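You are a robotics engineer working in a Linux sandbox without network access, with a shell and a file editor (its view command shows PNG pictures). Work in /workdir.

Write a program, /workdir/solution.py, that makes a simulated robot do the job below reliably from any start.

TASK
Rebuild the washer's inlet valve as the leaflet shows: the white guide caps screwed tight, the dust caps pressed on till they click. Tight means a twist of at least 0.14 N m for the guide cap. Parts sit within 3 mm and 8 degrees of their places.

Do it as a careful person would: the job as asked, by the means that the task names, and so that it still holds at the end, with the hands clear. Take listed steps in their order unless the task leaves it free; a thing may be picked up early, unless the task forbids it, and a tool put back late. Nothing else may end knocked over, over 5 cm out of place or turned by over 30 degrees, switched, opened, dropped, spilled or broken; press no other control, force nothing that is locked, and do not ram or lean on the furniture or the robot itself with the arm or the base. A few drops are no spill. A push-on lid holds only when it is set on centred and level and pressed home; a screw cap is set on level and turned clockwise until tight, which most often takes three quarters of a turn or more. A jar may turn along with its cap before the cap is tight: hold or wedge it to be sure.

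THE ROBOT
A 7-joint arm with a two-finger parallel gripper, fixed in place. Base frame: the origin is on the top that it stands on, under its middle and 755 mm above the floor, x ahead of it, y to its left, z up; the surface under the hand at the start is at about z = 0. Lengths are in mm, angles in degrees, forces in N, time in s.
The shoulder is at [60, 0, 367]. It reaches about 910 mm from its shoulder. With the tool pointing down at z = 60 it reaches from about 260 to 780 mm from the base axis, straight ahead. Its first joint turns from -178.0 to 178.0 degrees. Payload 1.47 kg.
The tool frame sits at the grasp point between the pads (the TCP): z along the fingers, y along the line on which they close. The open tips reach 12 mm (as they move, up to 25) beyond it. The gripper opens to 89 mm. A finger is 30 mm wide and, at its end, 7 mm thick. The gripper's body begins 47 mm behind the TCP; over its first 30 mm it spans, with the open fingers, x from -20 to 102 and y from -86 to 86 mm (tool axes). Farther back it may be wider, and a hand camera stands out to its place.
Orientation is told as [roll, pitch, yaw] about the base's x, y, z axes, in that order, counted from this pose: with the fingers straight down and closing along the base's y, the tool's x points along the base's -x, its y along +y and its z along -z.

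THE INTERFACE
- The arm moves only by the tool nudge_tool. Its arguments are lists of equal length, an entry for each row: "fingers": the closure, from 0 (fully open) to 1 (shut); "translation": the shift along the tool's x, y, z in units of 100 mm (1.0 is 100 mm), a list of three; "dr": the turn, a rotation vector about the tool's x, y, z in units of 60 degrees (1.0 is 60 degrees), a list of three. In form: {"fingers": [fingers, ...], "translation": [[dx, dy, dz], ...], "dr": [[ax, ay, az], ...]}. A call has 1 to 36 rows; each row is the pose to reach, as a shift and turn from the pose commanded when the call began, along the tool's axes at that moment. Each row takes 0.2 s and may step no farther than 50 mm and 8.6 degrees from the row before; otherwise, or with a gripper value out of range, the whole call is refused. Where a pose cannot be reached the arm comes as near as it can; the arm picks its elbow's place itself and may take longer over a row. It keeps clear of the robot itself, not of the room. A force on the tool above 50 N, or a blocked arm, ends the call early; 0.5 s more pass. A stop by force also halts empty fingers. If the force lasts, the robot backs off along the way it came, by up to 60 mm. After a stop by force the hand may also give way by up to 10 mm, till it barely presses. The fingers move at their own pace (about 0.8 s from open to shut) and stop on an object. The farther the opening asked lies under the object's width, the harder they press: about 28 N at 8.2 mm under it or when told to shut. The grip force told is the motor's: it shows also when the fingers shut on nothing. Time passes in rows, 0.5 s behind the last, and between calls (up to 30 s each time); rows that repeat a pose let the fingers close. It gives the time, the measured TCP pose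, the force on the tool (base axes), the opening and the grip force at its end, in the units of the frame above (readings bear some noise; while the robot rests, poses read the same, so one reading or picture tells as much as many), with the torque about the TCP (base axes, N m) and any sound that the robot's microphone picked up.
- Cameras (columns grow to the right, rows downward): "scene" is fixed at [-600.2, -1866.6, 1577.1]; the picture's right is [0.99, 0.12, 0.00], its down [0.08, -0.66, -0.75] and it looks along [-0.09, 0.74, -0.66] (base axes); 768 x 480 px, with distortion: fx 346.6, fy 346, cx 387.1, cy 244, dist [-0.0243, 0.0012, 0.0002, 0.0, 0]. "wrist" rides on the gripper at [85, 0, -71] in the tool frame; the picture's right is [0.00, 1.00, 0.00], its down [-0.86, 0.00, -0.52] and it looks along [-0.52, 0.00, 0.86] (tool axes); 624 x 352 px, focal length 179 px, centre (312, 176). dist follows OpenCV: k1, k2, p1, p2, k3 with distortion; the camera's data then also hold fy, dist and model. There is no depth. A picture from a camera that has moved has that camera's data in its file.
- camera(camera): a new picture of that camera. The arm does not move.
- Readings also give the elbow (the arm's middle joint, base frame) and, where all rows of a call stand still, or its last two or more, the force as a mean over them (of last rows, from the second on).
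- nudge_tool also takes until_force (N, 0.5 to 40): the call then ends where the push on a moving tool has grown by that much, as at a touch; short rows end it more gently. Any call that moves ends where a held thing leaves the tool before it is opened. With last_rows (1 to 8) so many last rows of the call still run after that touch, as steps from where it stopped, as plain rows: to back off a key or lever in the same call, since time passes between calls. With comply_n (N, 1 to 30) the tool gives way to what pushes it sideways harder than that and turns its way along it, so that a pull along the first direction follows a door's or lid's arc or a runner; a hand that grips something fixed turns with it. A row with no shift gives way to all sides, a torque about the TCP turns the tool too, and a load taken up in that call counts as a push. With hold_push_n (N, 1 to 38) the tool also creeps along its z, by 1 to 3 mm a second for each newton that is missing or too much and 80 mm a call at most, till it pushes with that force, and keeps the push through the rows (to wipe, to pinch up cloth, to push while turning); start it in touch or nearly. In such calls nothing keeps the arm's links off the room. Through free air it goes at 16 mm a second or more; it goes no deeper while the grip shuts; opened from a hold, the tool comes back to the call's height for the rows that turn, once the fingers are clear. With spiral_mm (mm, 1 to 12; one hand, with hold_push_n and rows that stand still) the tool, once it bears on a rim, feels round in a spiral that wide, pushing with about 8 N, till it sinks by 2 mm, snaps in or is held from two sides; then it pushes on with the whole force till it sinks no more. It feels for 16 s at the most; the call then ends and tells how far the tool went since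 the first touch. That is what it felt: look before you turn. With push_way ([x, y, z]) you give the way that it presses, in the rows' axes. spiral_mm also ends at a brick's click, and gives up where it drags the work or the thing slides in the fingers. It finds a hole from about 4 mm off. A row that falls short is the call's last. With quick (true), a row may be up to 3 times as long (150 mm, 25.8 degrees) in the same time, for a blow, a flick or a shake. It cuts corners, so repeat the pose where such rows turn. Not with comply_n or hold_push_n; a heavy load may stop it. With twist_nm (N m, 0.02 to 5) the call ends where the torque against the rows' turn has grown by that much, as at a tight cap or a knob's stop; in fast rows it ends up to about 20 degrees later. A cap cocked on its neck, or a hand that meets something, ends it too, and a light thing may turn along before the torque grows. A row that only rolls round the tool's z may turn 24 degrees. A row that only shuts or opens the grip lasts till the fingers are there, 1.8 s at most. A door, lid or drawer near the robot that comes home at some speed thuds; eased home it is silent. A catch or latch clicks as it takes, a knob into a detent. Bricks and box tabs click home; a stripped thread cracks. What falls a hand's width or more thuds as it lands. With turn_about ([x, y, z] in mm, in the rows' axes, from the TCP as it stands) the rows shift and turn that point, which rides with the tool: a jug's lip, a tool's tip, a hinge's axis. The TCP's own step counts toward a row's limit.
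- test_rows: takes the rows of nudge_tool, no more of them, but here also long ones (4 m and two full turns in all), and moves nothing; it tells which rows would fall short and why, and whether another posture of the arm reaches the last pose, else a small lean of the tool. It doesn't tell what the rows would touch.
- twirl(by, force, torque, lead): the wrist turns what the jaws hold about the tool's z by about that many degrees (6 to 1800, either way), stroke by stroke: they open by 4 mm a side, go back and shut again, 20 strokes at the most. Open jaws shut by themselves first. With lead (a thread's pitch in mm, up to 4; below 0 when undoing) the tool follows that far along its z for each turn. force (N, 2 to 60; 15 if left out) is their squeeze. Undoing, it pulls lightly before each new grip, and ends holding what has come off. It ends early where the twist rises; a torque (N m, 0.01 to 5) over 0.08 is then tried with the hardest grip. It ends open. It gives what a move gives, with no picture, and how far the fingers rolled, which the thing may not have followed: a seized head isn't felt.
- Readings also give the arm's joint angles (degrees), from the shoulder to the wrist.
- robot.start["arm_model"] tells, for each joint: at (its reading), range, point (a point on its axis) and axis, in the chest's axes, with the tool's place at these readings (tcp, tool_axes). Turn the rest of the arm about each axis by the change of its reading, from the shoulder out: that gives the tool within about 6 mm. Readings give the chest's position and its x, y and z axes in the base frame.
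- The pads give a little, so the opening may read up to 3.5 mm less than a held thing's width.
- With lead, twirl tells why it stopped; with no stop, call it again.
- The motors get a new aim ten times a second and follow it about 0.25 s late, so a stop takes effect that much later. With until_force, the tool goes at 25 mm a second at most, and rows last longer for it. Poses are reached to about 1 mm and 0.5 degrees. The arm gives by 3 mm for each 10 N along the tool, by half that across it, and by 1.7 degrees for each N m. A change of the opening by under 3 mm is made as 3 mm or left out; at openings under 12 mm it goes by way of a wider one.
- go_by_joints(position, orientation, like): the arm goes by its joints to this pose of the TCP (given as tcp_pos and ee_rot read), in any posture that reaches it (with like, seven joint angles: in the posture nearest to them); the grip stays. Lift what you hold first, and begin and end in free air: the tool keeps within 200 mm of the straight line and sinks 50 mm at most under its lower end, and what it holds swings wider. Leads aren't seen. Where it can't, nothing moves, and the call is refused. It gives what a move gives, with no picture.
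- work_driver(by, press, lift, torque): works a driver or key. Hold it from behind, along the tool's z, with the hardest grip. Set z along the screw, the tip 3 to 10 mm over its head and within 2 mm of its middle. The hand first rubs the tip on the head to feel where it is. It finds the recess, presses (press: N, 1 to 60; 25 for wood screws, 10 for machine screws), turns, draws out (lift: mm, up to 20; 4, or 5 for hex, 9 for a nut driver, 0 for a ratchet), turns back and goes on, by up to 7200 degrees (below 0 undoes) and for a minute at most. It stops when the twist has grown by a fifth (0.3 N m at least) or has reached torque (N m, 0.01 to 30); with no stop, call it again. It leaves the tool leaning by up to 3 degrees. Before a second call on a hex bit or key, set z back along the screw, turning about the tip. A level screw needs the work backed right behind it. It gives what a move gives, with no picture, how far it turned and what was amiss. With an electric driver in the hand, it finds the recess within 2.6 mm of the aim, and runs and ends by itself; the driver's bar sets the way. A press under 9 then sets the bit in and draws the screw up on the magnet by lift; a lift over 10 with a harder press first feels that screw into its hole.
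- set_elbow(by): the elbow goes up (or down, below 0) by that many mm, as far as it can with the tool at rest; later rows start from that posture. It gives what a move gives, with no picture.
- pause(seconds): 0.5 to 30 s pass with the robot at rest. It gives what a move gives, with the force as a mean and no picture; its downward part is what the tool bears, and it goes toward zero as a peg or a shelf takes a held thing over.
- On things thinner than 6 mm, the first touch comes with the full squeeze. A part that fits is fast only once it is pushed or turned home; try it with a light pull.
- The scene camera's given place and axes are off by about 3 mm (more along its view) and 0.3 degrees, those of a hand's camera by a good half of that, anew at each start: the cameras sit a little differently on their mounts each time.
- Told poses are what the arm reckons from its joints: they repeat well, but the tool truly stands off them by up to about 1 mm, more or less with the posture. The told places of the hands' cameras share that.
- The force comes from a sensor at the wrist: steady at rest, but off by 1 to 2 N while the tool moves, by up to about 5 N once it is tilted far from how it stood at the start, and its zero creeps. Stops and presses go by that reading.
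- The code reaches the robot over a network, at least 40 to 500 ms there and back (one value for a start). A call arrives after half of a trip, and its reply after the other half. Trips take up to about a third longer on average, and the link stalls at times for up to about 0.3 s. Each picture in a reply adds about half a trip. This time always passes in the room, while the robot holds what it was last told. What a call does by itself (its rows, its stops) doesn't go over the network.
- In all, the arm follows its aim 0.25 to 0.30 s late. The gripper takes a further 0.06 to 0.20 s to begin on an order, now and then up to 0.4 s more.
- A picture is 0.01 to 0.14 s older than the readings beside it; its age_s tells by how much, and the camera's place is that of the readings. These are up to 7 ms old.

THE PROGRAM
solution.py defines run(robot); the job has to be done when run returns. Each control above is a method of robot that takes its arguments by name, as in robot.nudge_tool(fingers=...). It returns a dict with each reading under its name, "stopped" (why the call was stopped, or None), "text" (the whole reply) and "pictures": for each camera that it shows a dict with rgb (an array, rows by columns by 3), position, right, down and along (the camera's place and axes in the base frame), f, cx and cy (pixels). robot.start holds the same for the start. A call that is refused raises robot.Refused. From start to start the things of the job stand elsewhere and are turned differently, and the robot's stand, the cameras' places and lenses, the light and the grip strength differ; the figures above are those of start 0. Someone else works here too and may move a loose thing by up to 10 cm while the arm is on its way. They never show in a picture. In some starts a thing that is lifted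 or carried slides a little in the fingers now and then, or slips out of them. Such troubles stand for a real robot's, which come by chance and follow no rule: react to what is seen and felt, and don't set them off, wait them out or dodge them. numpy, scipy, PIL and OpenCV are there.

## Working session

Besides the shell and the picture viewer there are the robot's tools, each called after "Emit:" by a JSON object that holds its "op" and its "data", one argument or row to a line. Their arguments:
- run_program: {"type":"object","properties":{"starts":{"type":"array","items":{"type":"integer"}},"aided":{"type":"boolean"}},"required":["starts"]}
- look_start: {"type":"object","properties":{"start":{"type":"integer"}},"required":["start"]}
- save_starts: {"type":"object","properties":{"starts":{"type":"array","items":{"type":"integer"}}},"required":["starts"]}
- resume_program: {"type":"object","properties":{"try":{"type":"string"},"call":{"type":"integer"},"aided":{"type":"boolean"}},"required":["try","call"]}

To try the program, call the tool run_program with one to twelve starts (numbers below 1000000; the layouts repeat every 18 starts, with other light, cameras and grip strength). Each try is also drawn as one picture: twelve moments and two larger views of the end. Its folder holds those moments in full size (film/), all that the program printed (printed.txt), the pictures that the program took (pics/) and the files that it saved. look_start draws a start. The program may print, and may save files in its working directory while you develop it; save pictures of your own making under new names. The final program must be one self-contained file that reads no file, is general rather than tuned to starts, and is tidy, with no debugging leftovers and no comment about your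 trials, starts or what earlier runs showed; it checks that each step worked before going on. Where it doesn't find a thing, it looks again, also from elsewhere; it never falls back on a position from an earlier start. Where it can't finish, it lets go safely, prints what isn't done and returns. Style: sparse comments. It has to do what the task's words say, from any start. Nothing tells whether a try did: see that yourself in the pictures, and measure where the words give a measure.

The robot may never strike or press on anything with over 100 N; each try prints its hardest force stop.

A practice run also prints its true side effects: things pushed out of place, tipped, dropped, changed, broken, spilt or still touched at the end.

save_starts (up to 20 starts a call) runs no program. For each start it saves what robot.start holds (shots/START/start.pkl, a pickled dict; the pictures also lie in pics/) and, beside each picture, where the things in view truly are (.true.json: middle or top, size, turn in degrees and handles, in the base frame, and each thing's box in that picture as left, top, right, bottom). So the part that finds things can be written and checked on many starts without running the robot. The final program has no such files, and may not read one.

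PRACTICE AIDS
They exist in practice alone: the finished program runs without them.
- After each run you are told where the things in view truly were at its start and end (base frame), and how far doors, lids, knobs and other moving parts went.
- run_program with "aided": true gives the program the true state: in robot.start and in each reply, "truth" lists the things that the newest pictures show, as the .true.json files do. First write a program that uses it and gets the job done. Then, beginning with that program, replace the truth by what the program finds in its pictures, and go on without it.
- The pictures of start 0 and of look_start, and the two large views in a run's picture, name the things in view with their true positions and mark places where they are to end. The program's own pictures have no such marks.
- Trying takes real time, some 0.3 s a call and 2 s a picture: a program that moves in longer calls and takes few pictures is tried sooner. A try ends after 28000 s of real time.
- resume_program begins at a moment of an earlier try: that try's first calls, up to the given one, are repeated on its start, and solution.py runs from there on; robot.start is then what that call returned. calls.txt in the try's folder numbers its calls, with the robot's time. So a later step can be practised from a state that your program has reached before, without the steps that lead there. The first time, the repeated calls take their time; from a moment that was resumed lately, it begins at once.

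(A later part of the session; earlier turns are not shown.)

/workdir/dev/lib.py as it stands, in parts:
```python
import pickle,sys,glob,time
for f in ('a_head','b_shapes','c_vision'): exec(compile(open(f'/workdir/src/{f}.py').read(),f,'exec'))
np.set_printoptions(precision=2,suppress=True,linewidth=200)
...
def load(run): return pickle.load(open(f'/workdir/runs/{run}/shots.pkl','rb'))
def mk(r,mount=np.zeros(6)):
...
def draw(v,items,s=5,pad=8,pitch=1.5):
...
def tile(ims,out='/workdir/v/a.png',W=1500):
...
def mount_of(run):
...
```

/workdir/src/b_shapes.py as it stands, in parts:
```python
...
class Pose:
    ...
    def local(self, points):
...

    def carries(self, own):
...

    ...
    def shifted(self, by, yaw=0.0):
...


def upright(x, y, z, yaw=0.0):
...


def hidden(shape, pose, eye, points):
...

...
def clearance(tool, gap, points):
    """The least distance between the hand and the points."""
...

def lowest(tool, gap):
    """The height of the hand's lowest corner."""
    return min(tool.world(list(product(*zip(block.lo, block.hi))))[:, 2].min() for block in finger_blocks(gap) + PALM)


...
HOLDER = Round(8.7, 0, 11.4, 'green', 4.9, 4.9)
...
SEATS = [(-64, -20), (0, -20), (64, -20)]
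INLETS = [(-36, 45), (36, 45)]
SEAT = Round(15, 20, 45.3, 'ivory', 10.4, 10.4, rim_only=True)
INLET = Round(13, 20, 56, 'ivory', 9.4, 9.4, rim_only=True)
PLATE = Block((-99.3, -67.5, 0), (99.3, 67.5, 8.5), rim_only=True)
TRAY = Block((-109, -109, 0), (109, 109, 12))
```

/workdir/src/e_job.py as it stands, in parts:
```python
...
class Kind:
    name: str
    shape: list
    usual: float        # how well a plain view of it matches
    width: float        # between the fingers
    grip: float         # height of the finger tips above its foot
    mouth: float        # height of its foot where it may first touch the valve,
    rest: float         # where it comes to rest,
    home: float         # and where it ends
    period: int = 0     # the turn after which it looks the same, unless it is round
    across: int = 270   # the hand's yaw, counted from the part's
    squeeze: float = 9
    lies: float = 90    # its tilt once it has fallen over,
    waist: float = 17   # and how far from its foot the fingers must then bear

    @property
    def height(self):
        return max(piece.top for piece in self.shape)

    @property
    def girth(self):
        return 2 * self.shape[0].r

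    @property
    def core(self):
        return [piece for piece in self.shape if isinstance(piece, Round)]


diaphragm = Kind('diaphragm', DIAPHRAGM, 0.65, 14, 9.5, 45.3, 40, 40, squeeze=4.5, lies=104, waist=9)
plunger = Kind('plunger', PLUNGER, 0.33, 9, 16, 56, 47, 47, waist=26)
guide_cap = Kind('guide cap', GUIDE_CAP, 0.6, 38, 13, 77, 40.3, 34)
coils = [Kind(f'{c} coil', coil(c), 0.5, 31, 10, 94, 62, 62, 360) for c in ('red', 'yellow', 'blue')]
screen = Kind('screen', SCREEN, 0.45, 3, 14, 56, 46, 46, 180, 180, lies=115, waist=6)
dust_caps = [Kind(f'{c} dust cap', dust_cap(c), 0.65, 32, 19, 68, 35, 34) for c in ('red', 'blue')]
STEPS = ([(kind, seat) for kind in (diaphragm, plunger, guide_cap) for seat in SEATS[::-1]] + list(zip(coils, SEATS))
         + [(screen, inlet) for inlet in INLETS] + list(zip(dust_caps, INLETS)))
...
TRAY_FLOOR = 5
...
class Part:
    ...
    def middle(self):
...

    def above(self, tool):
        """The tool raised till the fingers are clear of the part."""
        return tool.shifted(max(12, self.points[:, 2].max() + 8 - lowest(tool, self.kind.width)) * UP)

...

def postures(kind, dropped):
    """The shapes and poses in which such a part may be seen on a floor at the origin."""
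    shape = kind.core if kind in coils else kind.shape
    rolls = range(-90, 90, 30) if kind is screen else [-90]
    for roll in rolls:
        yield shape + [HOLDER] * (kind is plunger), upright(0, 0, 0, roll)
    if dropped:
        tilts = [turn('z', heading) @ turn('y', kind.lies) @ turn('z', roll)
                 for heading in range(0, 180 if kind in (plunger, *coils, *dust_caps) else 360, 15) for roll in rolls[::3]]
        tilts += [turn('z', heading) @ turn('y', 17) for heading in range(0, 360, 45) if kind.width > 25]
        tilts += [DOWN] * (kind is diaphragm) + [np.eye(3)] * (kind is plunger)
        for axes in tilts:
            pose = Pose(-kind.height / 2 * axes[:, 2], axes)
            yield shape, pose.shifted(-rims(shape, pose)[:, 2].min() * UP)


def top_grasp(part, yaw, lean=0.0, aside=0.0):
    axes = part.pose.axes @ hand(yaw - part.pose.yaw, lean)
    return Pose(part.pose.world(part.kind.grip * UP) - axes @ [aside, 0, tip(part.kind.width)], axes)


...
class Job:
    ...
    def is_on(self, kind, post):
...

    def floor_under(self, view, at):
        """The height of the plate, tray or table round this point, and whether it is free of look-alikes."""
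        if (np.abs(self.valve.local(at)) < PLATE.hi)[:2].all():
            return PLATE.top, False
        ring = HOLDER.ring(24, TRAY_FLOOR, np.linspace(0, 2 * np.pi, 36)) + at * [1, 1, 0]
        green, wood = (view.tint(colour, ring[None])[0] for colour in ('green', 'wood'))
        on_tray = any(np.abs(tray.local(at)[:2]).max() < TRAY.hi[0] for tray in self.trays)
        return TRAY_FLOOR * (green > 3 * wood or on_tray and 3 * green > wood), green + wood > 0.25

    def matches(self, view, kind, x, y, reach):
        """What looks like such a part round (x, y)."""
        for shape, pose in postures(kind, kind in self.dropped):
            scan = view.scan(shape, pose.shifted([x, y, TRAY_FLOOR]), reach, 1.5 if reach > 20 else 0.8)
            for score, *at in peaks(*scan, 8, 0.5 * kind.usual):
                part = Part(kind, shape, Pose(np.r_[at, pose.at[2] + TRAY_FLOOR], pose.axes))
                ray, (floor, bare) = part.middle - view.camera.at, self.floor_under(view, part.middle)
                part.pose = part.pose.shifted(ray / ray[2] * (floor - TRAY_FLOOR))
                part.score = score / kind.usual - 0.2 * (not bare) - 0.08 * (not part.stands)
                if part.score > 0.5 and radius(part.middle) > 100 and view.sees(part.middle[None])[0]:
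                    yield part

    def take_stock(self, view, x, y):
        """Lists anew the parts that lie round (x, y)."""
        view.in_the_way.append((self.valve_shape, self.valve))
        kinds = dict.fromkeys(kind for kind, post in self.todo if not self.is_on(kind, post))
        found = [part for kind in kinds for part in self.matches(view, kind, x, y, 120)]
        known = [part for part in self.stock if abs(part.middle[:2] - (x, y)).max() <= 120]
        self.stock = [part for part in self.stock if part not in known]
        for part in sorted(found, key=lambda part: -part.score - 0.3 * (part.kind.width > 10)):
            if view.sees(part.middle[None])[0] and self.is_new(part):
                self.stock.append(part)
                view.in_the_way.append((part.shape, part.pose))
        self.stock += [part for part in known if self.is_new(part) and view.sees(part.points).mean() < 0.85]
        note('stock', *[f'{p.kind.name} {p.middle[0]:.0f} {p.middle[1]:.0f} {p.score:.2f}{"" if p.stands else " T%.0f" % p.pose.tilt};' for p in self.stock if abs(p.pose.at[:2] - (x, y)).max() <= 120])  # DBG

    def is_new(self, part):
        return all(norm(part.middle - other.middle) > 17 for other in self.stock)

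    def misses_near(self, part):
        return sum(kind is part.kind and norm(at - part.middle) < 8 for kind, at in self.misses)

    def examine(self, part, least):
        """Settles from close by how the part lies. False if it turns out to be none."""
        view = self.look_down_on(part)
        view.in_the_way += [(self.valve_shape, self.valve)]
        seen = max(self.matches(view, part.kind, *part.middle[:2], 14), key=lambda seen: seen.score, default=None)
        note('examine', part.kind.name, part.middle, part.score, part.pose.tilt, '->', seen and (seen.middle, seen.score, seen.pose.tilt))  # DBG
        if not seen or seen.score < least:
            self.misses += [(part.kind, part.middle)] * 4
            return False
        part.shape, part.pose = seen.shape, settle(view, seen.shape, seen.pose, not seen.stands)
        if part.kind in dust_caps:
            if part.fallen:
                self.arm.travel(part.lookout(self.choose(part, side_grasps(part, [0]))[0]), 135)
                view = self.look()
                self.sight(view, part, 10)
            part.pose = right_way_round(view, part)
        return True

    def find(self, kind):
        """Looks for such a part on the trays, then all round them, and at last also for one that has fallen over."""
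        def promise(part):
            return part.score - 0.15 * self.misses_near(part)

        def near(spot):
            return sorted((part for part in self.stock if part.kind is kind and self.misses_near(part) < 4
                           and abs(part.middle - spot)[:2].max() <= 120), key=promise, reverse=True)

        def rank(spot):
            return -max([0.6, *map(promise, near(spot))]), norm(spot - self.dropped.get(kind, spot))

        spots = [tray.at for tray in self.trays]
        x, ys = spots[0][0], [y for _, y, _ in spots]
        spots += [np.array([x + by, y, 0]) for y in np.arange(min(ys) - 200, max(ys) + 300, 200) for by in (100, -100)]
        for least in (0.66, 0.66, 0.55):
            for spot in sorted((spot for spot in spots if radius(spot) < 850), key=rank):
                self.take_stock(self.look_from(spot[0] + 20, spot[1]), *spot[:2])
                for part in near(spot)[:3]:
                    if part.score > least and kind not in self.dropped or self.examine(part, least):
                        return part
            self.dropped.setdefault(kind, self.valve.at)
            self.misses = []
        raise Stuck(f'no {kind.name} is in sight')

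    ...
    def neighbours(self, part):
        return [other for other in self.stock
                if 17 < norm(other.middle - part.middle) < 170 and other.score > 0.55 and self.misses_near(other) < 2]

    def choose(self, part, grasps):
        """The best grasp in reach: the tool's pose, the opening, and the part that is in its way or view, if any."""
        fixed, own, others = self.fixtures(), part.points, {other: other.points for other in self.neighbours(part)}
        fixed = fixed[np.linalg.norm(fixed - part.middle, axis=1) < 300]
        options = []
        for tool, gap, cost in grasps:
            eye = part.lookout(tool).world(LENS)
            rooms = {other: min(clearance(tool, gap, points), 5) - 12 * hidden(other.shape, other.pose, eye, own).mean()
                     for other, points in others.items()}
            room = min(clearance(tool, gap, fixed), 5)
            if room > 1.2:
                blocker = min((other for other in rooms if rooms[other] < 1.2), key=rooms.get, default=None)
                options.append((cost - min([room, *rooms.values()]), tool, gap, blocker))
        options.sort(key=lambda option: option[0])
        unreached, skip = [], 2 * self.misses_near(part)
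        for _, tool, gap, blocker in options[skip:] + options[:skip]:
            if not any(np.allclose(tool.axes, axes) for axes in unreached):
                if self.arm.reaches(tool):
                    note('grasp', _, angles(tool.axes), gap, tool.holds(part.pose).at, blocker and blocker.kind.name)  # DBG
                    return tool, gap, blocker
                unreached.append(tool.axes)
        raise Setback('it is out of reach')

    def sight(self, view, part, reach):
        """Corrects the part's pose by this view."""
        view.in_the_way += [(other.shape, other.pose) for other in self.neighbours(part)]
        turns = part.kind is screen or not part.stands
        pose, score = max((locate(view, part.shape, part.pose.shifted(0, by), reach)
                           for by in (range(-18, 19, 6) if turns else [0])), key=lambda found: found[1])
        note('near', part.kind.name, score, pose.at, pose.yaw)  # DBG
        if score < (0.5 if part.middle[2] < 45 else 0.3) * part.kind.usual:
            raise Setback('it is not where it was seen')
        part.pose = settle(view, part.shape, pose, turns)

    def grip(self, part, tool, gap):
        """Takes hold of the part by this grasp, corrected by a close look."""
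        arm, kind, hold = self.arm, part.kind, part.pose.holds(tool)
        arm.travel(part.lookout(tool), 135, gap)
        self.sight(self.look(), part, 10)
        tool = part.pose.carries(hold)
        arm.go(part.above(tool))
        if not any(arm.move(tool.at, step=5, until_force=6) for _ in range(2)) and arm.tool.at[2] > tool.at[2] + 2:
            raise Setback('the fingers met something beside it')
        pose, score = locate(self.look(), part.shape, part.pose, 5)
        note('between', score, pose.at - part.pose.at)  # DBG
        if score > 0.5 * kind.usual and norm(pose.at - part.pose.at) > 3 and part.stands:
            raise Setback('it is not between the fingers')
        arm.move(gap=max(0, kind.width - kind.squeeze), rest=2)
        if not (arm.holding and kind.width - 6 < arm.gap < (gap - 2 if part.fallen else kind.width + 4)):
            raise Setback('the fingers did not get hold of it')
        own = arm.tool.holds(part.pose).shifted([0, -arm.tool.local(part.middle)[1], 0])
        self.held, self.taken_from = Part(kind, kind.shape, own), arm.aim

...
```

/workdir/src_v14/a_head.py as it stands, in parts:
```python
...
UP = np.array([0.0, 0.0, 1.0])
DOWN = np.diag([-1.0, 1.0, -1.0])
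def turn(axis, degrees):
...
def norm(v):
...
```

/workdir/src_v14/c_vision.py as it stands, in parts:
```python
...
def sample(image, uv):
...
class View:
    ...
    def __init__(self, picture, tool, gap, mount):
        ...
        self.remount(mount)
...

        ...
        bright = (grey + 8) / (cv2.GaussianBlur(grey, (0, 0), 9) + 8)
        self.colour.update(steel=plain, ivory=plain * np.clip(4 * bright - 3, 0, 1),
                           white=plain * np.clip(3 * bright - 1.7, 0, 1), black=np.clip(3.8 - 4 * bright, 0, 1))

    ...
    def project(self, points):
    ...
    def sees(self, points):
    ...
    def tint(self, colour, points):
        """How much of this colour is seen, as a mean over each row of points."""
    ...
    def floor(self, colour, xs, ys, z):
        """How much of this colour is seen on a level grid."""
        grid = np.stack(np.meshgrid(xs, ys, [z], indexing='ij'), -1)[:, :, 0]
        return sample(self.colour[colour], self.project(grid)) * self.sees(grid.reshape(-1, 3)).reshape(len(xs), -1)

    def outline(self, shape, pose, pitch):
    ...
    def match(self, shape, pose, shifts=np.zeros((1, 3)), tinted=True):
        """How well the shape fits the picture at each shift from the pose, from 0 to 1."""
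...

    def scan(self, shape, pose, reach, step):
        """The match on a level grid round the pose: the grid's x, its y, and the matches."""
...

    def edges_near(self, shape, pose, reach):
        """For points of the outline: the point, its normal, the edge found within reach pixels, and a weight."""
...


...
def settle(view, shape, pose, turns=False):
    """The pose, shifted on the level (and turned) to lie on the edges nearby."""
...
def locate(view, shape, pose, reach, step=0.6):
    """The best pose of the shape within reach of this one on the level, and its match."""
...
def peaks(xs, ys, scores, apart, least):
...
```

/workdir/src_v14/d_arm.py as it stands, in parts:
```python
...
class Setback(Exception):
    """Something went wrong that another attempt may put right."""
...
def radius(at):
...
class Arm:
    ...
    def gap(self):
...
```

View /workdir/v/a.png

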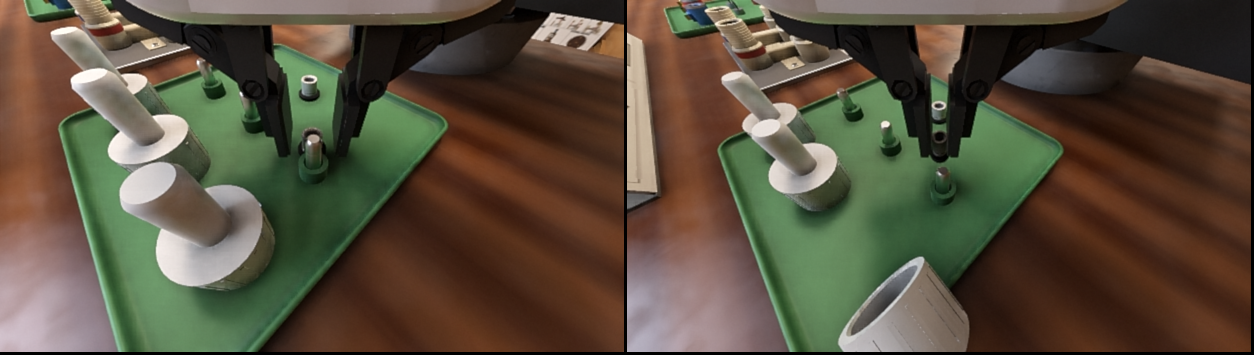

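```bash
cd /workdir; cat > dev/ed.py <<'E'
def sub(path, old, new):
    s=open(path).read(); assert s.count(old)==1,(s.count(old),old); open(path,'w').write(s.replace(old,new))
def between(path, a, b, new):
    s=open(path).read(); i=s.index(a); j=s.index(b,i); open(path,'w').write(s[:i]+new+s[j:])
H,B,V,A,J=('/workdir/src/'+n+'.py' for n in ('a_head','b_shapes','c_vision','d_arm','e_job'))
E
python - <<'E'
exec(open('/workdir/dev/ed.py').read())
between(V,"    def scan(","    def edges_near(",'''    def scan(self, shape, pose, reach, step, heart=None):
        """The match on a level grid round the pose: the grid's x, its y, and the matches.

        Given a point at the shape's heart, it skips the places where that is hidden or shows bare floor.
        """
        xs, ys = (np.arange(-r, r + step / 2, step) for r in np.broadcast_to(reach, 2))
        scores, worth = np.zeros((len(xs), len(ys))), np.ones((len(xs), len(ys)), bool)
        if heart is not None:
            worth = self.floor('thing', heart[0] + xs, heart[1] + ys, heart[2]) > 0.3
        for rows in np.array_split(np.arange(len(xs)), math.ceil(len(xs) * step / 42)):
            for columns in np.array_split(np.arange(len(ys)), math.ceil(len(ys) * step / 42)):
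                i, j = np.argwhere(worth[np.ix_(rows, columns)]).T + np.c_[[rows[0], columns[0]]]
                if len(i):
                    grid = np.c_[xs[i], ys[j], 0 * i]
                    scores[i, j] = self.match(shape, pose.shifted(grid.mean(0)), grid - grid.mean(0))
        return pose.at[0] + xs, pose.at[1] + ys, scores

''')
sub(V,"""        self.colour.update(steel=plain, ivory=plain * np.clip(4 * bright - 3, 0, 1),
""","""        self.colour.update(thing=1 - self.colour['green'] - self.colour['wood'],
                           steel=plain, ivory=plain * np.clip(4 * bright - 3, 0, 1),
""")
sub(V,"""        return sample(self.colour[colour], self.project(grid)) * self.sees(grid.reshape(-1, 3)).reshape(len(xs), -1)
""","""        share = sample(self.colour[colour], self.project(grid))
        share[share > 0.1] *= self.sees(grid[share > 0.1])
        return share
""")

sub(J,"    lies: float = 90    # its tilt once it has fallen over,","    lies: tuple = (90,) # its tilts once it has fallen over,")
sub(J,"lies=104,","lies=(104,),")
sub(J,"lies=115,","lies=(90, 117),")
sub(J,"77, 40.3, 34)","77, 40.3, 34, lies=(90, 112))")
sub(J,"""    def above(self, tool):""","""    def refine(self, view, reach):
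        \"\"\"Corrects the pose by this view, and tells how well it matches.\"\"\"
        turns = self.kind is screen or not self.stands
        poses = [Pose(self.middle, turn('z', by)).carries(self.pose.shifted(-self.middle))
                 for by in (range(-15, 16, 5) if turns else [0])]
        pose, score = max((locate(view, self.shape, pose, reach) for pose in poses), key=lambda found: found[1])
        self.pose = settle(view, self.shape, pose, turns)
        return score

    def above(self, tool):""")
between(J,"def postures(","def top_grasp(",'''def as_laid_out(kind):
    """Such a part as it is laid out, on a floor at the origin."""
    shape = kind.core if kind in coils else kind.shape + [HOLDER] * (kind is plunger)
    return [Part(kind, shape, upright(0, 0, 0, yaw)) for yaw in (range(-90, 90, 30) if kind is screen else [-90])]


def as_dropped(kind):
    """The other ways in which it may come to rest there."""
    tilts = [turn('z', heading) @ turn('y', tilt) @ turn('z', roll) for tilt in kind.lies
             for heading in range(0, 180 if kind in (plunger, *coils, *dust_caps) else 360, 15)
             for roll in ((0, 90) if kind is screen else [0])]
    tilts += [turn('z', heading) @ turn('y', 17) for heading in range(0, 360, 45) if kind.width > 25]
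    tilts += [DOWN] * (kind is diaphragm) + [np.eye(3)] * (kind is plunger)
    parts = [Part(kind, kind.core if kind in coils else kind.shape, Pose(-kind.height / 2 * axes[:, 2], axes))
             for axes in tilts]
    return [replace(part, pose=part.pose.shifted(-part.points[:, 2].min() * UP)) for part in parts]


''')
between(J,"    def floor_under(","    def misses_near(",'''    def floor_under(self, view, at):
        """The height of the plate, tray or table round this point, and whether look-alikes abound there."""
        if (np.abs(self.valve.local(at)) < PLATE.hi)[:2].all():
            return PLATE.top, True
        ring = HOLDER.ring(24, TRAY_FLOOR, np.linspace(0, 2 * np.pi, 36)) + at * [1, 1, 0]
        green, wood = (view.tint(colour, ring[None])[0] for colour in ('green', 'wood'))
        on_tray = any(np.abs(tray.local(at)[:2]).max() < TRAY.hi[0] for tray in self.trays)
        on_leaflet = at[0] > self.trays[0].at[0] + 150 and all(abs(at[1] - tray.at[1]) > 100 for tray in self.trays)
        return TRAY_FLOOR * (green > 3 * wood or on_tray and 3 * green > wood), on_leaflet or radius(at) < 130

    def matches(self, view, kind, x, y, reach, dropped=False):
        """What looks like such a part round (x, y), laid out or dropped."""
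        usual, found = max(kind.usual, 0.45 * dropped), []
        for part in (as_dropped if dropped else as_laid_out)(kind):
            part.pose = part.pose.shifted([x, y, TRAY_FLOOR])
            scan = view.scan(part.shape, part.pose, reach, 1.5 if reach > 20 else 1, part.middle if dropped else None)
            found += [replace(part, pose=Pose(np.r_[at, part.pose.at[2]], part.pose.axes), score=score / usual)
                      for score, *at in peaks(*scan, 8, 0.4 * usual)]
        best = []
        for part in sorted(found, key=lambda part: -part.score):
            if len(best) < 12 and not any(part.meets(other) and part.fallen == other.fallen for other in best):
                best.append(part)
        for part in best:
            ray, (floor, doubtful) = part.middle - view.camera.at, self.floor_under(view, part.middle)
            part.pose = part.pose.shifted(ray / ray[2] * (floor - TRAY_FLOOR))
            if dropped:
                part.score = part.refine(view, 2) / usual - 0.1
            part.score -= doubtful * (0.2 if kind.width > 10 else 0.5)
        return [part for part in best if part.score > 0.5 and view.sees(part.middle[None])[0]]

    def take_stock(self, view, x, y):
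        """Lists anew the parts that lie round (x, y)."""
        def enter(parts):
            for part in sorted(parts, key=lambda part: -part.score - 0.3 * (part.kind.width > 10)):
                if view.sees(part.middle[None])[0] and not any(map(part.meets, self.stock)):
                    self.stock.append(part)
                    view.in_the_way.append((part.shape, part.pose))

        view.in_the_way.append((self.valve_shape, self.valve))
        kinds = dict.fromkeys(kind for kind, post in self.todo if not self.is_on(kind, post))
        known = [part for part in self.stock if abs(part.middle[:2] - (x, y)).max() <= 120]
        self.stock = [part for part in self.stock if part not in known]
        found = [part for kind in kinds for part in self.matches(view, kind, x, y, 120)]
        enter(part for part in found if part.score > 0.9)
        enter(found + [part for kind in kinds if kind in self.dropped for part in self.matches(view, kind, x, y, 120, True)])
        self.stock += [part for part in known
                       if not any(map(part.meets, self.stock)) and view.sees(part.points).mean() < 0.85]
        note('stock', *[f'{p.kind.name} {p.middle[0]:.0f} {p.middle[1]:.0f} {p.score:.2f}{"" if p.stands else " T%.0f" % p.pose.tilt};' for p in self.stock if abs(p.pose.at[:2] - (x, y)).max() <= 120])  # DBG

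''')
sub(J,"""    def refine(self, view, reach):""","""    def meets(self, other):
        return norm(self.middle - other.middle) < 17

    def refine(self, view, reach):""")
between(J,"        view.in_the_way += [(self.valve_shape, self.valve)]\n        seen","        if part.kind in dust_caps:",'''        view.in_the_way.append((self.valve_shape, self.valve))
        view.in_the_way += [(other.shape, other.pose) for other in self.neighbours(part) if other.score > 0.9]
        seen = max((seen for dropped in (False, True) for seen in self.matches(view, part.kind, *part.middle[:2], 14, dropped)),
                   key=lambda seen: seen.score, default=None)
        note('examine', part.kind.name, part.middle, part.score, part.pose.tilt, '->', seen and (seen.middle, seen.score, seen.pose.tilt))  # DBG
        if not seen or seen.score < least:
            self.misses += [(part.kind, part.middle)] * 4
            return False
        part.shape = part.shape if part.stands and seen.stands else seen.shape
        part.pose, part.score = settle(view, seen.shape, seen.pose), seen.score
''')
sub(J,"        for least in (0.66, 0.66, 0.55):","        for least in (0.66, 0.55) if kind in self.dropped else (0.66, 0.66, 0.55):")
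between(J,"        turns = part.kind is screen or not part.stands\n        pose, score","    def grip(",'''        seen = replace(part)
        score = seen.refine(view, reach)
        note('near', part.kind.name, score, seen.pose.at, seen.pose.yaw)  # DBG
        if score < (0.5 if part.middle[2] < 45 else 0.3) * part.kind.usual:
            raise Setback('it is not where it was seen')
        part.pose = seen.pose

''')
sub(J,"""                if 17 < norm(other.middle - part.middle) < 170 and other.score > 0.55 and self.misses_near(other) < 2]""",
"""                if 17 < norm(other.middle - part.middle) < 170 and other.score > 0.55 and self.misses_near(other) < 2]""")
sub(J,"""            rooms = {other: min(clearance(tool, gap, points), 5) - 12 * hidden(other.shape, other.pose, eye, own).mean()
                     for other, points in others.items()}
            room = min(clearance(tool, gap, fixed), 5)
""","""            rooms = {other: room_to_shut(tool, gap, points) - 12 * hidden(other.shape, other.pose, eye, own).mean()
                     for other, points in others.items()}
            room = room_to_shut(tool, gap, fixed)
""")
sub(B,"""def lowest(tool, gap):""","""def room_to_shut(tool, gap, points):
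    \"\"\"The clearance, up to 5 mm, while the fingers shut from this gap.\"\"\"
    return min(5, clearance(tool, gap, points), clearance(tool, max(gap - 14, 0), points))


def lowest(tool, gap):""")
E
cat > dev/t34.py <<'E'
# offline: survey + examine scores of fallen parts
exec(open('/workdir/dev/lib.py').read())
for f in ('d_arm','e_job'): exec(compile(open(f'/workdir/src/{f}.py').read(),f,'exec'))
def note(*a): pass
def kind_of(n):
    for k in [diaphragm,plunger,guide_cap,screen]+coils+dust_caps:
        if all(w in n for w in k.name.split()): return k
def job_of(run,r,S):
    job=Job.__new__(Job); job.posts={**{seat:[SEAT] for seat in SEATS},**{i:[INLET] for i in INLETS}}
    T={(t['name'],t['centre'][1]//200):t for n,q in S[:8] for t in q['truth']}
    b=[t for k,t in T.items() if 'body' in k[0]][0]; job.valve=upright(*b['centre'][:2],0,b['yaw'])
    job.trays=[upright(*t['centre'][:2],0) for k,t in T.items() if 'tray' in k[0]]
    job.stock=[];job.misses=[];job.todo=list(STEPS);job.holders=[];job.dropped={}
    return job
if __name__=='__main__':
  for run in sys.argv[1:]:
    S=load(run); m=mount_of(run); done={}
    for n,r in S:
        if abs(r['tcp_pos'][2]-150)>3 or r['finger_gap']<80: continue
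        x,y=r['tcp_pos'][0]-20,r['tcp_pos'][1]
        F=[t for t in r['truth'] if kind_of(t['name']) and t['tilt']>10 and abs(np.array(t['centre'][:2])-(x,y)).max()<118]
        F=[t for t in F if done.setdefault((t['name'],t['centre'][0]//9,t['centre'][1]//9,x//50,y//50),n)==n]
        if not F: continue
        job=job_of(run,r,S); job.dropped={kind_of(t['name']):0 for t in F}; t0=time.time()
        job.take_stock(mk(r,m),x,y); out=[]
        for t in F:
            c=[p for p in job.stock if norm(p.middle-t['centre'])<18]
            out.append(f"{t['name'][:9]} T{t['tilt']} -> "+(f"{c[0].kind.name} {c[0].score:.2f} T{c[0].pose.tilt:.0f} e{norm(c[0].middle-t['centre']):.0f}" if c else 'MISSED'))
        junk=[f'{p.kind.name} {p.score:.2f} {p.middle[:2].round()}' for p in job.stock if p.kind in job.dropped and not any(norm(p.middle-t['centre'])<18 and kind_of(t['name']) is p.kind for t in r['truth'])]
        print(run[-7:],n,'%.0fs'%(time.time()-t0),out,'JUNK' if junk else '',junk[:3] or '')
E
(python dev/t34.py 015_start37 015_start38 015_start39 013_start27 > v/o1.txt 2>&1 &) ; timeout 560 python dev/t34.py 015_start40 014_start35 013_start28 013_start29 013_start30 2>&1 | cut -c1-230; sleep 5; cut -c1-230 v/o1.txt
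```

```text
start40 184 42s ['inlet scr T120 -> screen 0.78 T0 e11']  
start40 497 22s ['guide cap T90 -> guide cap 0.61 T90 e1'] JUNK ['guide cap 0.58 [457. -57.]', 'guide cap 0.54 [387. -17.]', 'guide cap 0.52 [387.   7.]']
start40 501 20s ['guide cap T90 -> guide cap 0.77 T90 e1']  
start40 505 16s ['guide cap T90 -> guide cap 0.71 T90 e0']  
start40 566 21s ['guide cap T90 -> guide cap 0.77 T90 e1']  
start40 673 26s ['guide cap T90 -> guide cap 0.66 T90 e1'] JUNK ['guide cap 0.53 [456. -55.]', 'guide cap 0.52 [386. -17.]', 'guide cap 0.51 [387.   7.]']
start35 122 18s ['valve dia T105 -> diaphragm 0.83 T104 e1']  
start35 178 14s ['valve dia T105 -> diaphragm 0.74 T104 e1']  
start28 152 13s ['blue sole T17 -> blue coil 1.39 T0 e6']  
start28 206 12s ['valve dia T104 -> diaphragm 0.62 T0 e5']  
start29 60 11s ['red dust  T90 -> red dust cap 0.91 T90 e0']  
start29 85 9s ['red dust  T180 -> red dust cap 0.82 T0 e3']  
start29 107 10s ['red dust  T90 -> MISSED']  
start29 225 10s ['yellow so T13 -> yellow coil 0.97 T0 e7']  
start29 307 10s ['yellow so T13 -> yellow coil 0.98 T0 e6']  
start30 63 23s ['guide cap T19 -> guide cap 1.09 T17 e1']  
start30 71 22s ['guide cap T19 -> guide cap 0.90 T17 e2'] JUNK ['guide cap 0.64 [437.  79.]', 'guide cap 0.58 [437.  49.]', 'guide cap 0.50 [437.  30.]']
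start30 75 28s ['guide cap T19 -> guide cap 0.85 T17 e1']  
```

```bash
cd /workdir; sleep 200; cut -c1-230 v/o1.txt; cat > dev/t35.py <<'E'
exec(open('/workdir/dev/t34.py').read().split("if __name__")[0])
ims=[]
for run,n,word in (('013_start29',107,'red dust'),('015_start38',80,'red dust'),('015_start38',228,'red dust'),('015_start37',234,'blue dust'),('015_start40',187,'screen'),('015_start40',634,'guide'),('015_start37',1016,'guide'),('015_start37',155,'plunger'),('015_start38',568,'yellow')):
    S=load(run); r=dict(S)[n]; v=mk(r,mount_of(run)); job=job_of(run,r,S)
    t=max([t for t in r['truth'] if word in t['name']],key=lambda t:t['tilt']); k=kind_of(t['name'])
    v.in_the_way.append((job.valve_shape,job.valve))
    F=sorted([p for d in (0,1) for p in job.matches(v,k,*t['centre'][:2],14,d)],key=lambda p:-p.score)
    print(run,n,word,t['centre'],t['tilt'],[(round(p.score,2),round(p.pose.tilt),p.middle.round()) for p in F[:3]], v.tint('thing',np.array([[t['centre']]],float)))
    if F:
        p=F[0]; print('   edge only',v.match(p.shape,p.pose,tinted=False),v.match(p.shape,p.pose)); ims.append(draw(v,[(p.shape,p.pose)],260))
tile(ims,W=1400)
E
python dev/t35.py
```

```text
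start37 152 11s ['steel plu T90 -> plunger 0.96 T90 e3'] JUNK ['plunger 0.89 [442. -49.]']
start37 231 11s ['blue dust T90 -> blue dust cap 0.96 T90 e0']  
start37 239 12s ['blue dust T90 -> blue dust cap 0.87 T90 e0']  
start37 260 10s ['steel plu T90 -> plunger 0.93 T90 e2']  
start37 545 23s ['guide cap T90 -> guide cap 0.66 T90 e1'] JUNK ['guide cap 0.53 [387. -13.]']
start37 553 19s ['guide cap T90 -> guide cap 0.82 T90 e1']  
start37 616 17s ['guide cap T90 -> guide cap 0.84 T90 e0']  
start37 687 15s ['guide cap T90 -> guide cap 0.87 T90 e1']  
start38 77 16s ['red dust  T90 -> red dust cap 0.80 T90 e1']  
start38 85 31s ['inlet scr T90 -> diaphragm 0.75 T0 e6', 'red dust  T90 -> red dust cap 0.79 T90 e1']  
start38 89 32s ['inlet scr T90 -> screen 0.73 T117 e2', 'red dust  T90 -> red dust cap 0.65 T90 e2'] JUNK ['screen 0.53 [ 403. -399.]']
start38 100 9s ['red dust  T90 -> MISSED']  
start38 225 12s ['red dust  T90 -> red dust cap 0.78 T90 e1']  
start38 565 11s ['yellow so T90 -> yellow coil 0.83 T90 e2']  
start38 648 11s ['yellow so T90 -> yellow coil 0.52 T90 e10']  
start38 659 13s ['yellow so T90 -> MISSED']  
start39 72 10s ['blue dust T90 -> blue dust cap 0.91 T90 e2']  
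start39 280 13s ['blue sole T90 -> blue coil 0.54 T90 e5']  
start39 313 28s ['guide cap T112 -> guide cap 0.91 T112 e2']  
start27 56 22s ['blue dust T90 -> blue dust cap 0.75 T90 e1']  
start27 79 12s ['blue dust T180 -> blue dust cap 0.99 T0 e2']  
013_start29 107 red dust [445.0, 115.0, 16.0] 90 [] [0.99]
015_start38 80 red dust [249.0, -498.0, 21.0] 90 [(np.float64(0.76), 90, array([ 248., -499.,   21.])), (np.float64(0.53), 0, array([ 246., -500.,   24.])), (np.float64(0.52), 17, array([ 247., -500.,   28.]))] [0.98]
   edge only [0.5] [0.47]
015_start38 228 red dust [350.0, -283.0, 16.0] 90 [(np.float64(0.78), 90, array([ 351., -283.,   16.])), (np.float64(0.59), 17, array([ 352., -283.,   23.])), (np.float64(0.57), 0, array([ 347., -284.,   19.]))] [1.]
   edge only [0.59] [0.58]
015_start37 234 blue dust [155.0, -479.0, 21.0] 90 [(np.float64(0.82), 90, array([ 155., -480.,   21.]))] [1.]
   edge only [0.55] [0.54]
015_start40 187 screen [301.0, -369.0, 7.0] 120 [(np.float64(0.69), 117, array([ 301., -369.,    7.]))] [1.]
   edge only [0.32] [0.31]
015_start40 634 guide [273.0, 23.0, 24.0] 90 [(np.float64(1.04), 90, array([273.,  23.,  24.]))] [1.]
   edge only [0.69] [0.69]
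015_start37 1016 guide [226.0, -9.0, 24.0] 90 [(np.float64(1.0), 90, array([226.,  -9.,  24.]))] [1.]
   edge only [0.73] [0.73]
015_start37 155 plunger [225.0, -116.0, 5.0] 90 [(np.float64(1.03), 0, array([ 236., -120.,   14.])), (np.float64(0.96), 0, array([ 217., -114.,   14.])), (np.float64(0.86), 90, array([ 225., -116.,    4.]))] [1.]
   edge only [0.41] [0.41]
015_start38 568 yellow [267.0, -406.0, 20.0] 90 [(np.float64(1.02), 90, array([ 267., -408.,   21.]))] [1.]
   edge only [0.54] [0.54]
```

View /workdir/v/a.png

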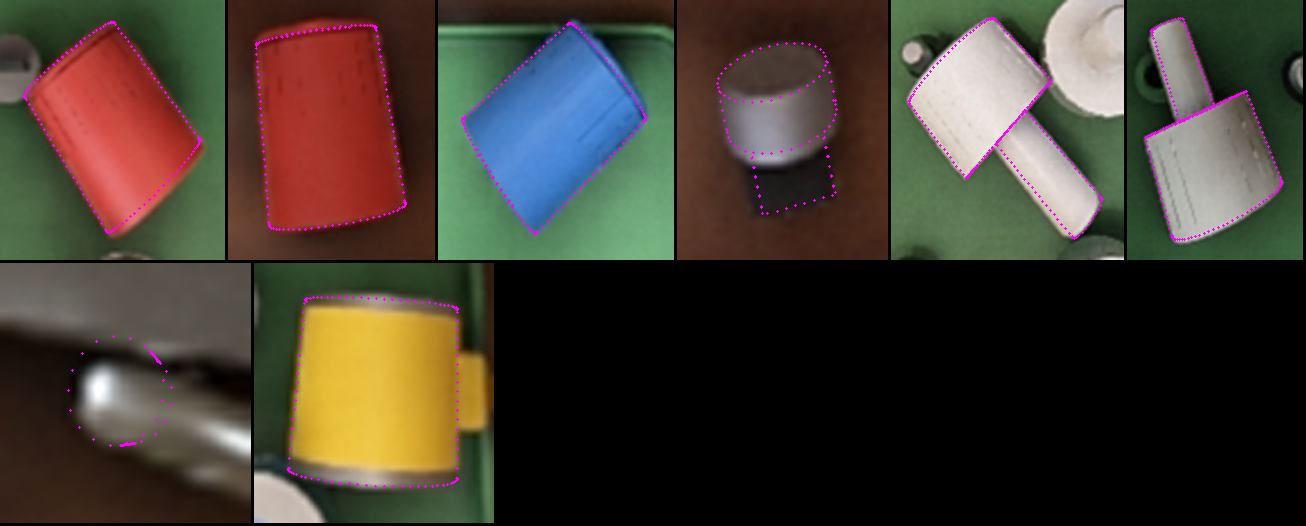

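```bash
cd /workdir && ls && wc -l src/*.py && cat build.sh && cat src/a_head.py src/b_shapes.py
```

```text
__pycache__
build.sh
dev
pics
runs
shots
solution.py
src
src_v14
start0
v
   45 src/a_head.py
  197 src/b_shapes.py
  181 src/c_vision.py
  169 src/d_arm.py
  760 src/e_job.py
 1352 total
#!/bin/bash
# build.sh dev|final
cd /workdir
if [ "$1" = final ]; then python - <<'P'
import glob
out=[]
for f in sorted(glob.glob('src/?_*.py')):
    out+=[l for l in open(f) if not l.rstrip().endswith('# DBG')]
open('solution.py','w').write(''.join(out))
P
else cat src/?_*.py dev/hook.py > solution.py; fi
python -m py_compile solution.py && wc -l solution.py
"""Rebuilds the washer's inlet valve from the parts on the two trays, guided by the wrist camera."""
import math
from dataclasses import dataclass, replace
from itertools import product

import cv2
import numpy as np
from scipy.ndimage import maximum_filter, uniform_filter1d
from scipy.optimize import least_squares
from scipy.spatial.transform import Rotation

UP = np.array([0.0, 0.0, 1.0])
DOWN = np.diag([-1.0, 1.0, -1.0])


def turn(axis, degrees):
    return Rotation.from_euler(axis, degrees, degrees=True).as_matrix()


def hand(yaw, lean=0.0):
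    """Tool axes: the camera on the side yaw + 180, the fingers leaning away from it."""
    return turn('z', yaw) @ turn('y', -lean) @ DOWN


def angles(axes):
    return Rotation.from_matrix(axes @ DOWN).as_euler('xyz', degrees=True)


def spin_of(axes):
    return Rotation.from_matrix(axes).as_rotvec(degrees=True)


def wrap(angle, period=360.0):
    return (angle + period / 2) % period - period / 2


def norm(v):
    return float(np.linalg.norm(v))


def tip(gap):
    """How far the finger tips reach beyond the TCP."""
    return math.sqrt(55 ** 2 - (gap / 2 - 8.9) ** 2) - 30.04


# ---------------------------------------------------------------- shapes

@dataclass(frozen=True)
class Round:
    """An upright cylinder, with openings of radius hole (top) and bore (bottom)."""
    r: float
    lo: float
    hi: float
    colour: str
    hole: float = 0.0
    bore: float = 0.0
    face: str = ''
    rim_only: bool = False
    x: float = 0.0
    y: float = 0.0

    def moved(self, x, y, z):
        return replace(self, x=self.x + x, y=self.y + y, lo=self.lo + z, hi=self.hi + z)

    @property
    def top(self):
        return self.hi

    def ring(self, r, z, t):
        return np.c_[self.x + r * np.cos(t), self.y + r * np.sin(t), z + 0 * t]

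    def edges(self, eye, pitch):
        circles = [(self.r, self.hi), (self.hole, self.hi)]
        if not self.rim_only:
            circles += [(self.r, self.lo), (self.bore, self.lo)]
        for r, z in circles:
            if r:
                t = np.linspace(0, 2 * np.pi, max(10, int(2 * np.pi * r / pitch)), endpoint=False)
                yield self.ring(r, z, t), np.c_[-np.sin(t), np.cos(t), 0 * t]
        away = math.hypot(eye[0] - self.x, eye[1] - self.y)
        if away > 1.2 * self.r and not self.rim_only:
            z = np.arange(self.lo + pitch / 2, self.hi, pitch)
            for side in (-1, 1):
                t = math.atan2(eye[1] - self.y, eye[0] - self.x) + side * math.acos(self.r / away)
                yield self.ring(self.r, z, t + 0 * z), np.tile(UP, (len(z), 1))

    def faces(self):
        t = np.linspace(0, 2 * np.pi, 12, endpoint=False)
        up = np.tile(UP, (12, 1))
        yield self.ring((self.hole + self.r) / 2, self.hi, t), up, self.face or self.colour
        if not self.rim_only:
            yield self.ring((self.bore + self.r) / 2, self.lo, t), -up, self.face or self.colour
            t = np.linspace(0, 6 * np.pi, 40, endpoint=False)
            z = self.lo + (self.hi - self.lo) * np.linspace(0.2, 0.8, 40)
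            yield self.ring(self.r, z, t), np.c_[np.cos(t), np.sin(t), 0 * t], self.colour

    def hides(self, eye, rays):
        o = eye[:2] - [self.x, self.y]
        a, b = (rays[:, :2] ** 2).sum(1) + 1e-9, rays[:, :2] @ o

        def within(r):
            root = np.sqrt(np.maximum(b * b - a * (o @ o - r * r), 0))
            return (-b - root) / a, (-b + root) / a

        slab = (np.array([[self.lo + 0.3], [self.hi - 0.3]]) - eye[2]) / rays[:, 2]
        enter, leave = within(self.r - 0.3)
        enter = np.maximum(np.maximum(enter, slab.min(0)), 0)
        leave = np.minimum(np.minimum(leave, slab.max(0)), 1)
        first, last = within(min(self.hole, self.bore) + 0.3)
        return (leave > enter) & ((first > enter) | (last < leave))


@dataclass(frozen=True)
class Block:
    lo: tuple
    hi: tuple
    colour: str = ''
    rim_only: bool = False

    def moved(self, x, y, z):
        return replace(self, lo=tuple(np.add(self.lo, (x, y, z))), hi=tuple(np.add(self.hi, (x, y, z))))

    @property
    def top(self):
        return self.hi[2]

    def edges(self, eye, pitch):
        for k in range(3):
            run = np.arange(self.lo[k] + pitch / 2, self.hi[k], pitch * (3 if self.rim_only else 1))
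            for a in (self.lo, self.hi):
                for b in (self.lo, self.hi):
                    points = np.empty((len(run), 3))
                    points[:, k], points[:, k - 1], points[:, k - 2] = run, a[k - 1], b[k - 2]
                    if self.rim_only:
                        points = points[points[:, 2] == self.hi[2]]
                    yield points, np.tile(np.eye(3)[k], (len(points), 1))

    def faces(self):
        middle, size = np.add(self.lo, self.hi) / 2, np.subtract(self.hi, self.lo)
        spread = np.array([[1, 1, 1], [1, -1, -1], [-1, 1, -1], [-1, -1, 1]]) * size / 4
        for out in np.r_[np.eye(3), -np.eye(3)] if self.colour else ():
            yield middle + out * size / 2 + spread * (out == 0), np.tile(out, (4, 1)), self.colour

    def hides(self, eye, rays):
        a, b = (np.add(self.lo, 0.3) - eye) / rays, (np.subtract(self.hi, 0.3) - eye) / rays
        return np.minimum(np.maximum(a, b).min(1), 1) > np.maximum(np.minimum(a, b).max(1), 0)


@dataclass
class Pose:
    at: np.ndarray
    axes: np.ndarray

    @property
    def yaw(self):
        return math.degrees(math.atan2(self.axes[1, 0], self.axes[0, 0]))

    @property
    def tilt(self):
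        return math.degrees(math.acos(np.clip(self.axes[2, 2], -1, 1)))

    def world(self, points):
        return np.asarray(points, float) @ self.axes.T + self.at

    def local(self, points):
        return (np.asarray(points, float) - self.at) @ self.axes

    def carries(self, own):
        return Pose(self.world(own.at), self.axes @ own.axes)

    def holds(self, pose):
        return Pose(self.local(pose.at), self.axes.T @ pose.axes)

    def shifted(self, by, yaw=0.0):
        return Pose(self.at + by, turn('z', yaw) @ self.axes)


def upright(x, y, z, yaw=0.0):
    return Pose(np.array([x, y, z], float), turn('z', yaw))


def hidden(shape, pose, eye, points):
    rays = (points - eye) @ pose.axes + 1e-7
    return np.any([piece.hides(pose.local(eye), rays) for piece in shape], axis=0)


def rims(shape, pose):
    """Points along all edges of the shape."""
    return pose.world(np.concatenate([points for piece in shape for points, _ in piece.edges((999, 0, 0), 3)]))


def finger_blocks(gap):
    """Pad, rib, knuckle and linkage of both fingers, in the tool's frame."""
    return [Block((-width, min(y), -60), (width, max(y), tip(gap) - front))
            for width, thick, front in ((15, 7, 0), (8, 13.5, 11), (18, 16, 38), (18, 45, 52))
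            for y in ((gap / 2, gap / 2 + thick), (-gap / 2, -gap / 2 - thick))]


def clearance(tool, gap, points):
    """The least distance between the hand and the points."""
    points = tool.local(points)
    return min(np.linalg.norm(np.maximum(np.maximum(block.lo - points, points - block.hi), 0), axis=1).min()
               for block in finger_blocks(gap) + PALM)


def room_to_shut(tool, gap, points):
    """The clearance, up to 5 mm, while the fingers shut from this gap."""
    return min(5, clearance(tool, gap, points), clearance(tool, max(gap - 14, 0), points))


def lowest(tool, gap):
    """The height of the hand's lowest corner."""
    return min(tool.world(list(product(*zip(block.lo, block.hi))))[:, 2].min() for block in finger_blocks(gap) + PALM)


def coil(colour):
    return [Round(15.6, 0, 27.9, colour, 8.5, 8.5, 'steel'), Round(8.5, 0, 27.8, colour, 7, 7, rim_only=True),
            Block((-8.8, 12, 8.5), (8.8, 19, 18.5), colour),
            Block((-4.8, 19, 10.5), (-4.2, 24, 16.5)), Block((4.2, 19, 10.5), (4.8, 24, 16.5))]


def dust_cap(colour):
    return [Round(15.8, 0, 37.4, colour, bore=13.4)]


LENS = (85, 0, -71)
PALM = [Block((-20, -86, -77), (40, 86, -47)), Block((-40, -86, -160), (40, 86, -77)),
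        Block((40, -50, -130), (104, 50, -60)), Block((-50, -50, -330), (50, 50, -160))]
DIAPHRAGM = [Round(10, 1.2, 2.9, 'black'), Round(7, 2.9, 15.7, 'white', 4.4)]
PLUNGER = [Round(4.2, 0, 29, 'steel')]
HOLDER = Round(8.7, 0, 11.4, 'green', 4.9, 4.9)
GUIDE_CAP = [Round(19.2, 0.5, 28, 'white', bore=15.5), Round(6.6, 28, 60, 'white')]
SCREEN = [Round(8.9, 1, 8.7, 'steel'), Block((-5.9, -1.4, 8.7), (5.9, 1.4, 21.3), 'black')]

SEATS = [(-64, -20), (0, -20), (64, -20)]
INLETS = [(-36, 45), (36, 45)]
SEAT = Round(15, 20, 45.3, 'ivory', 10.4, 10.4, rim_only=True)
INLET = Round(13, 20, 56, 'ivory', 9.4, 9.4, rim_only=True)
PLATE = Block((-99.3, -67.5, 0), (99.3, 67.5, 8.5), rim_only=True)
TRAY = Block((-109, -109, 0), (109, 109, 12))
```

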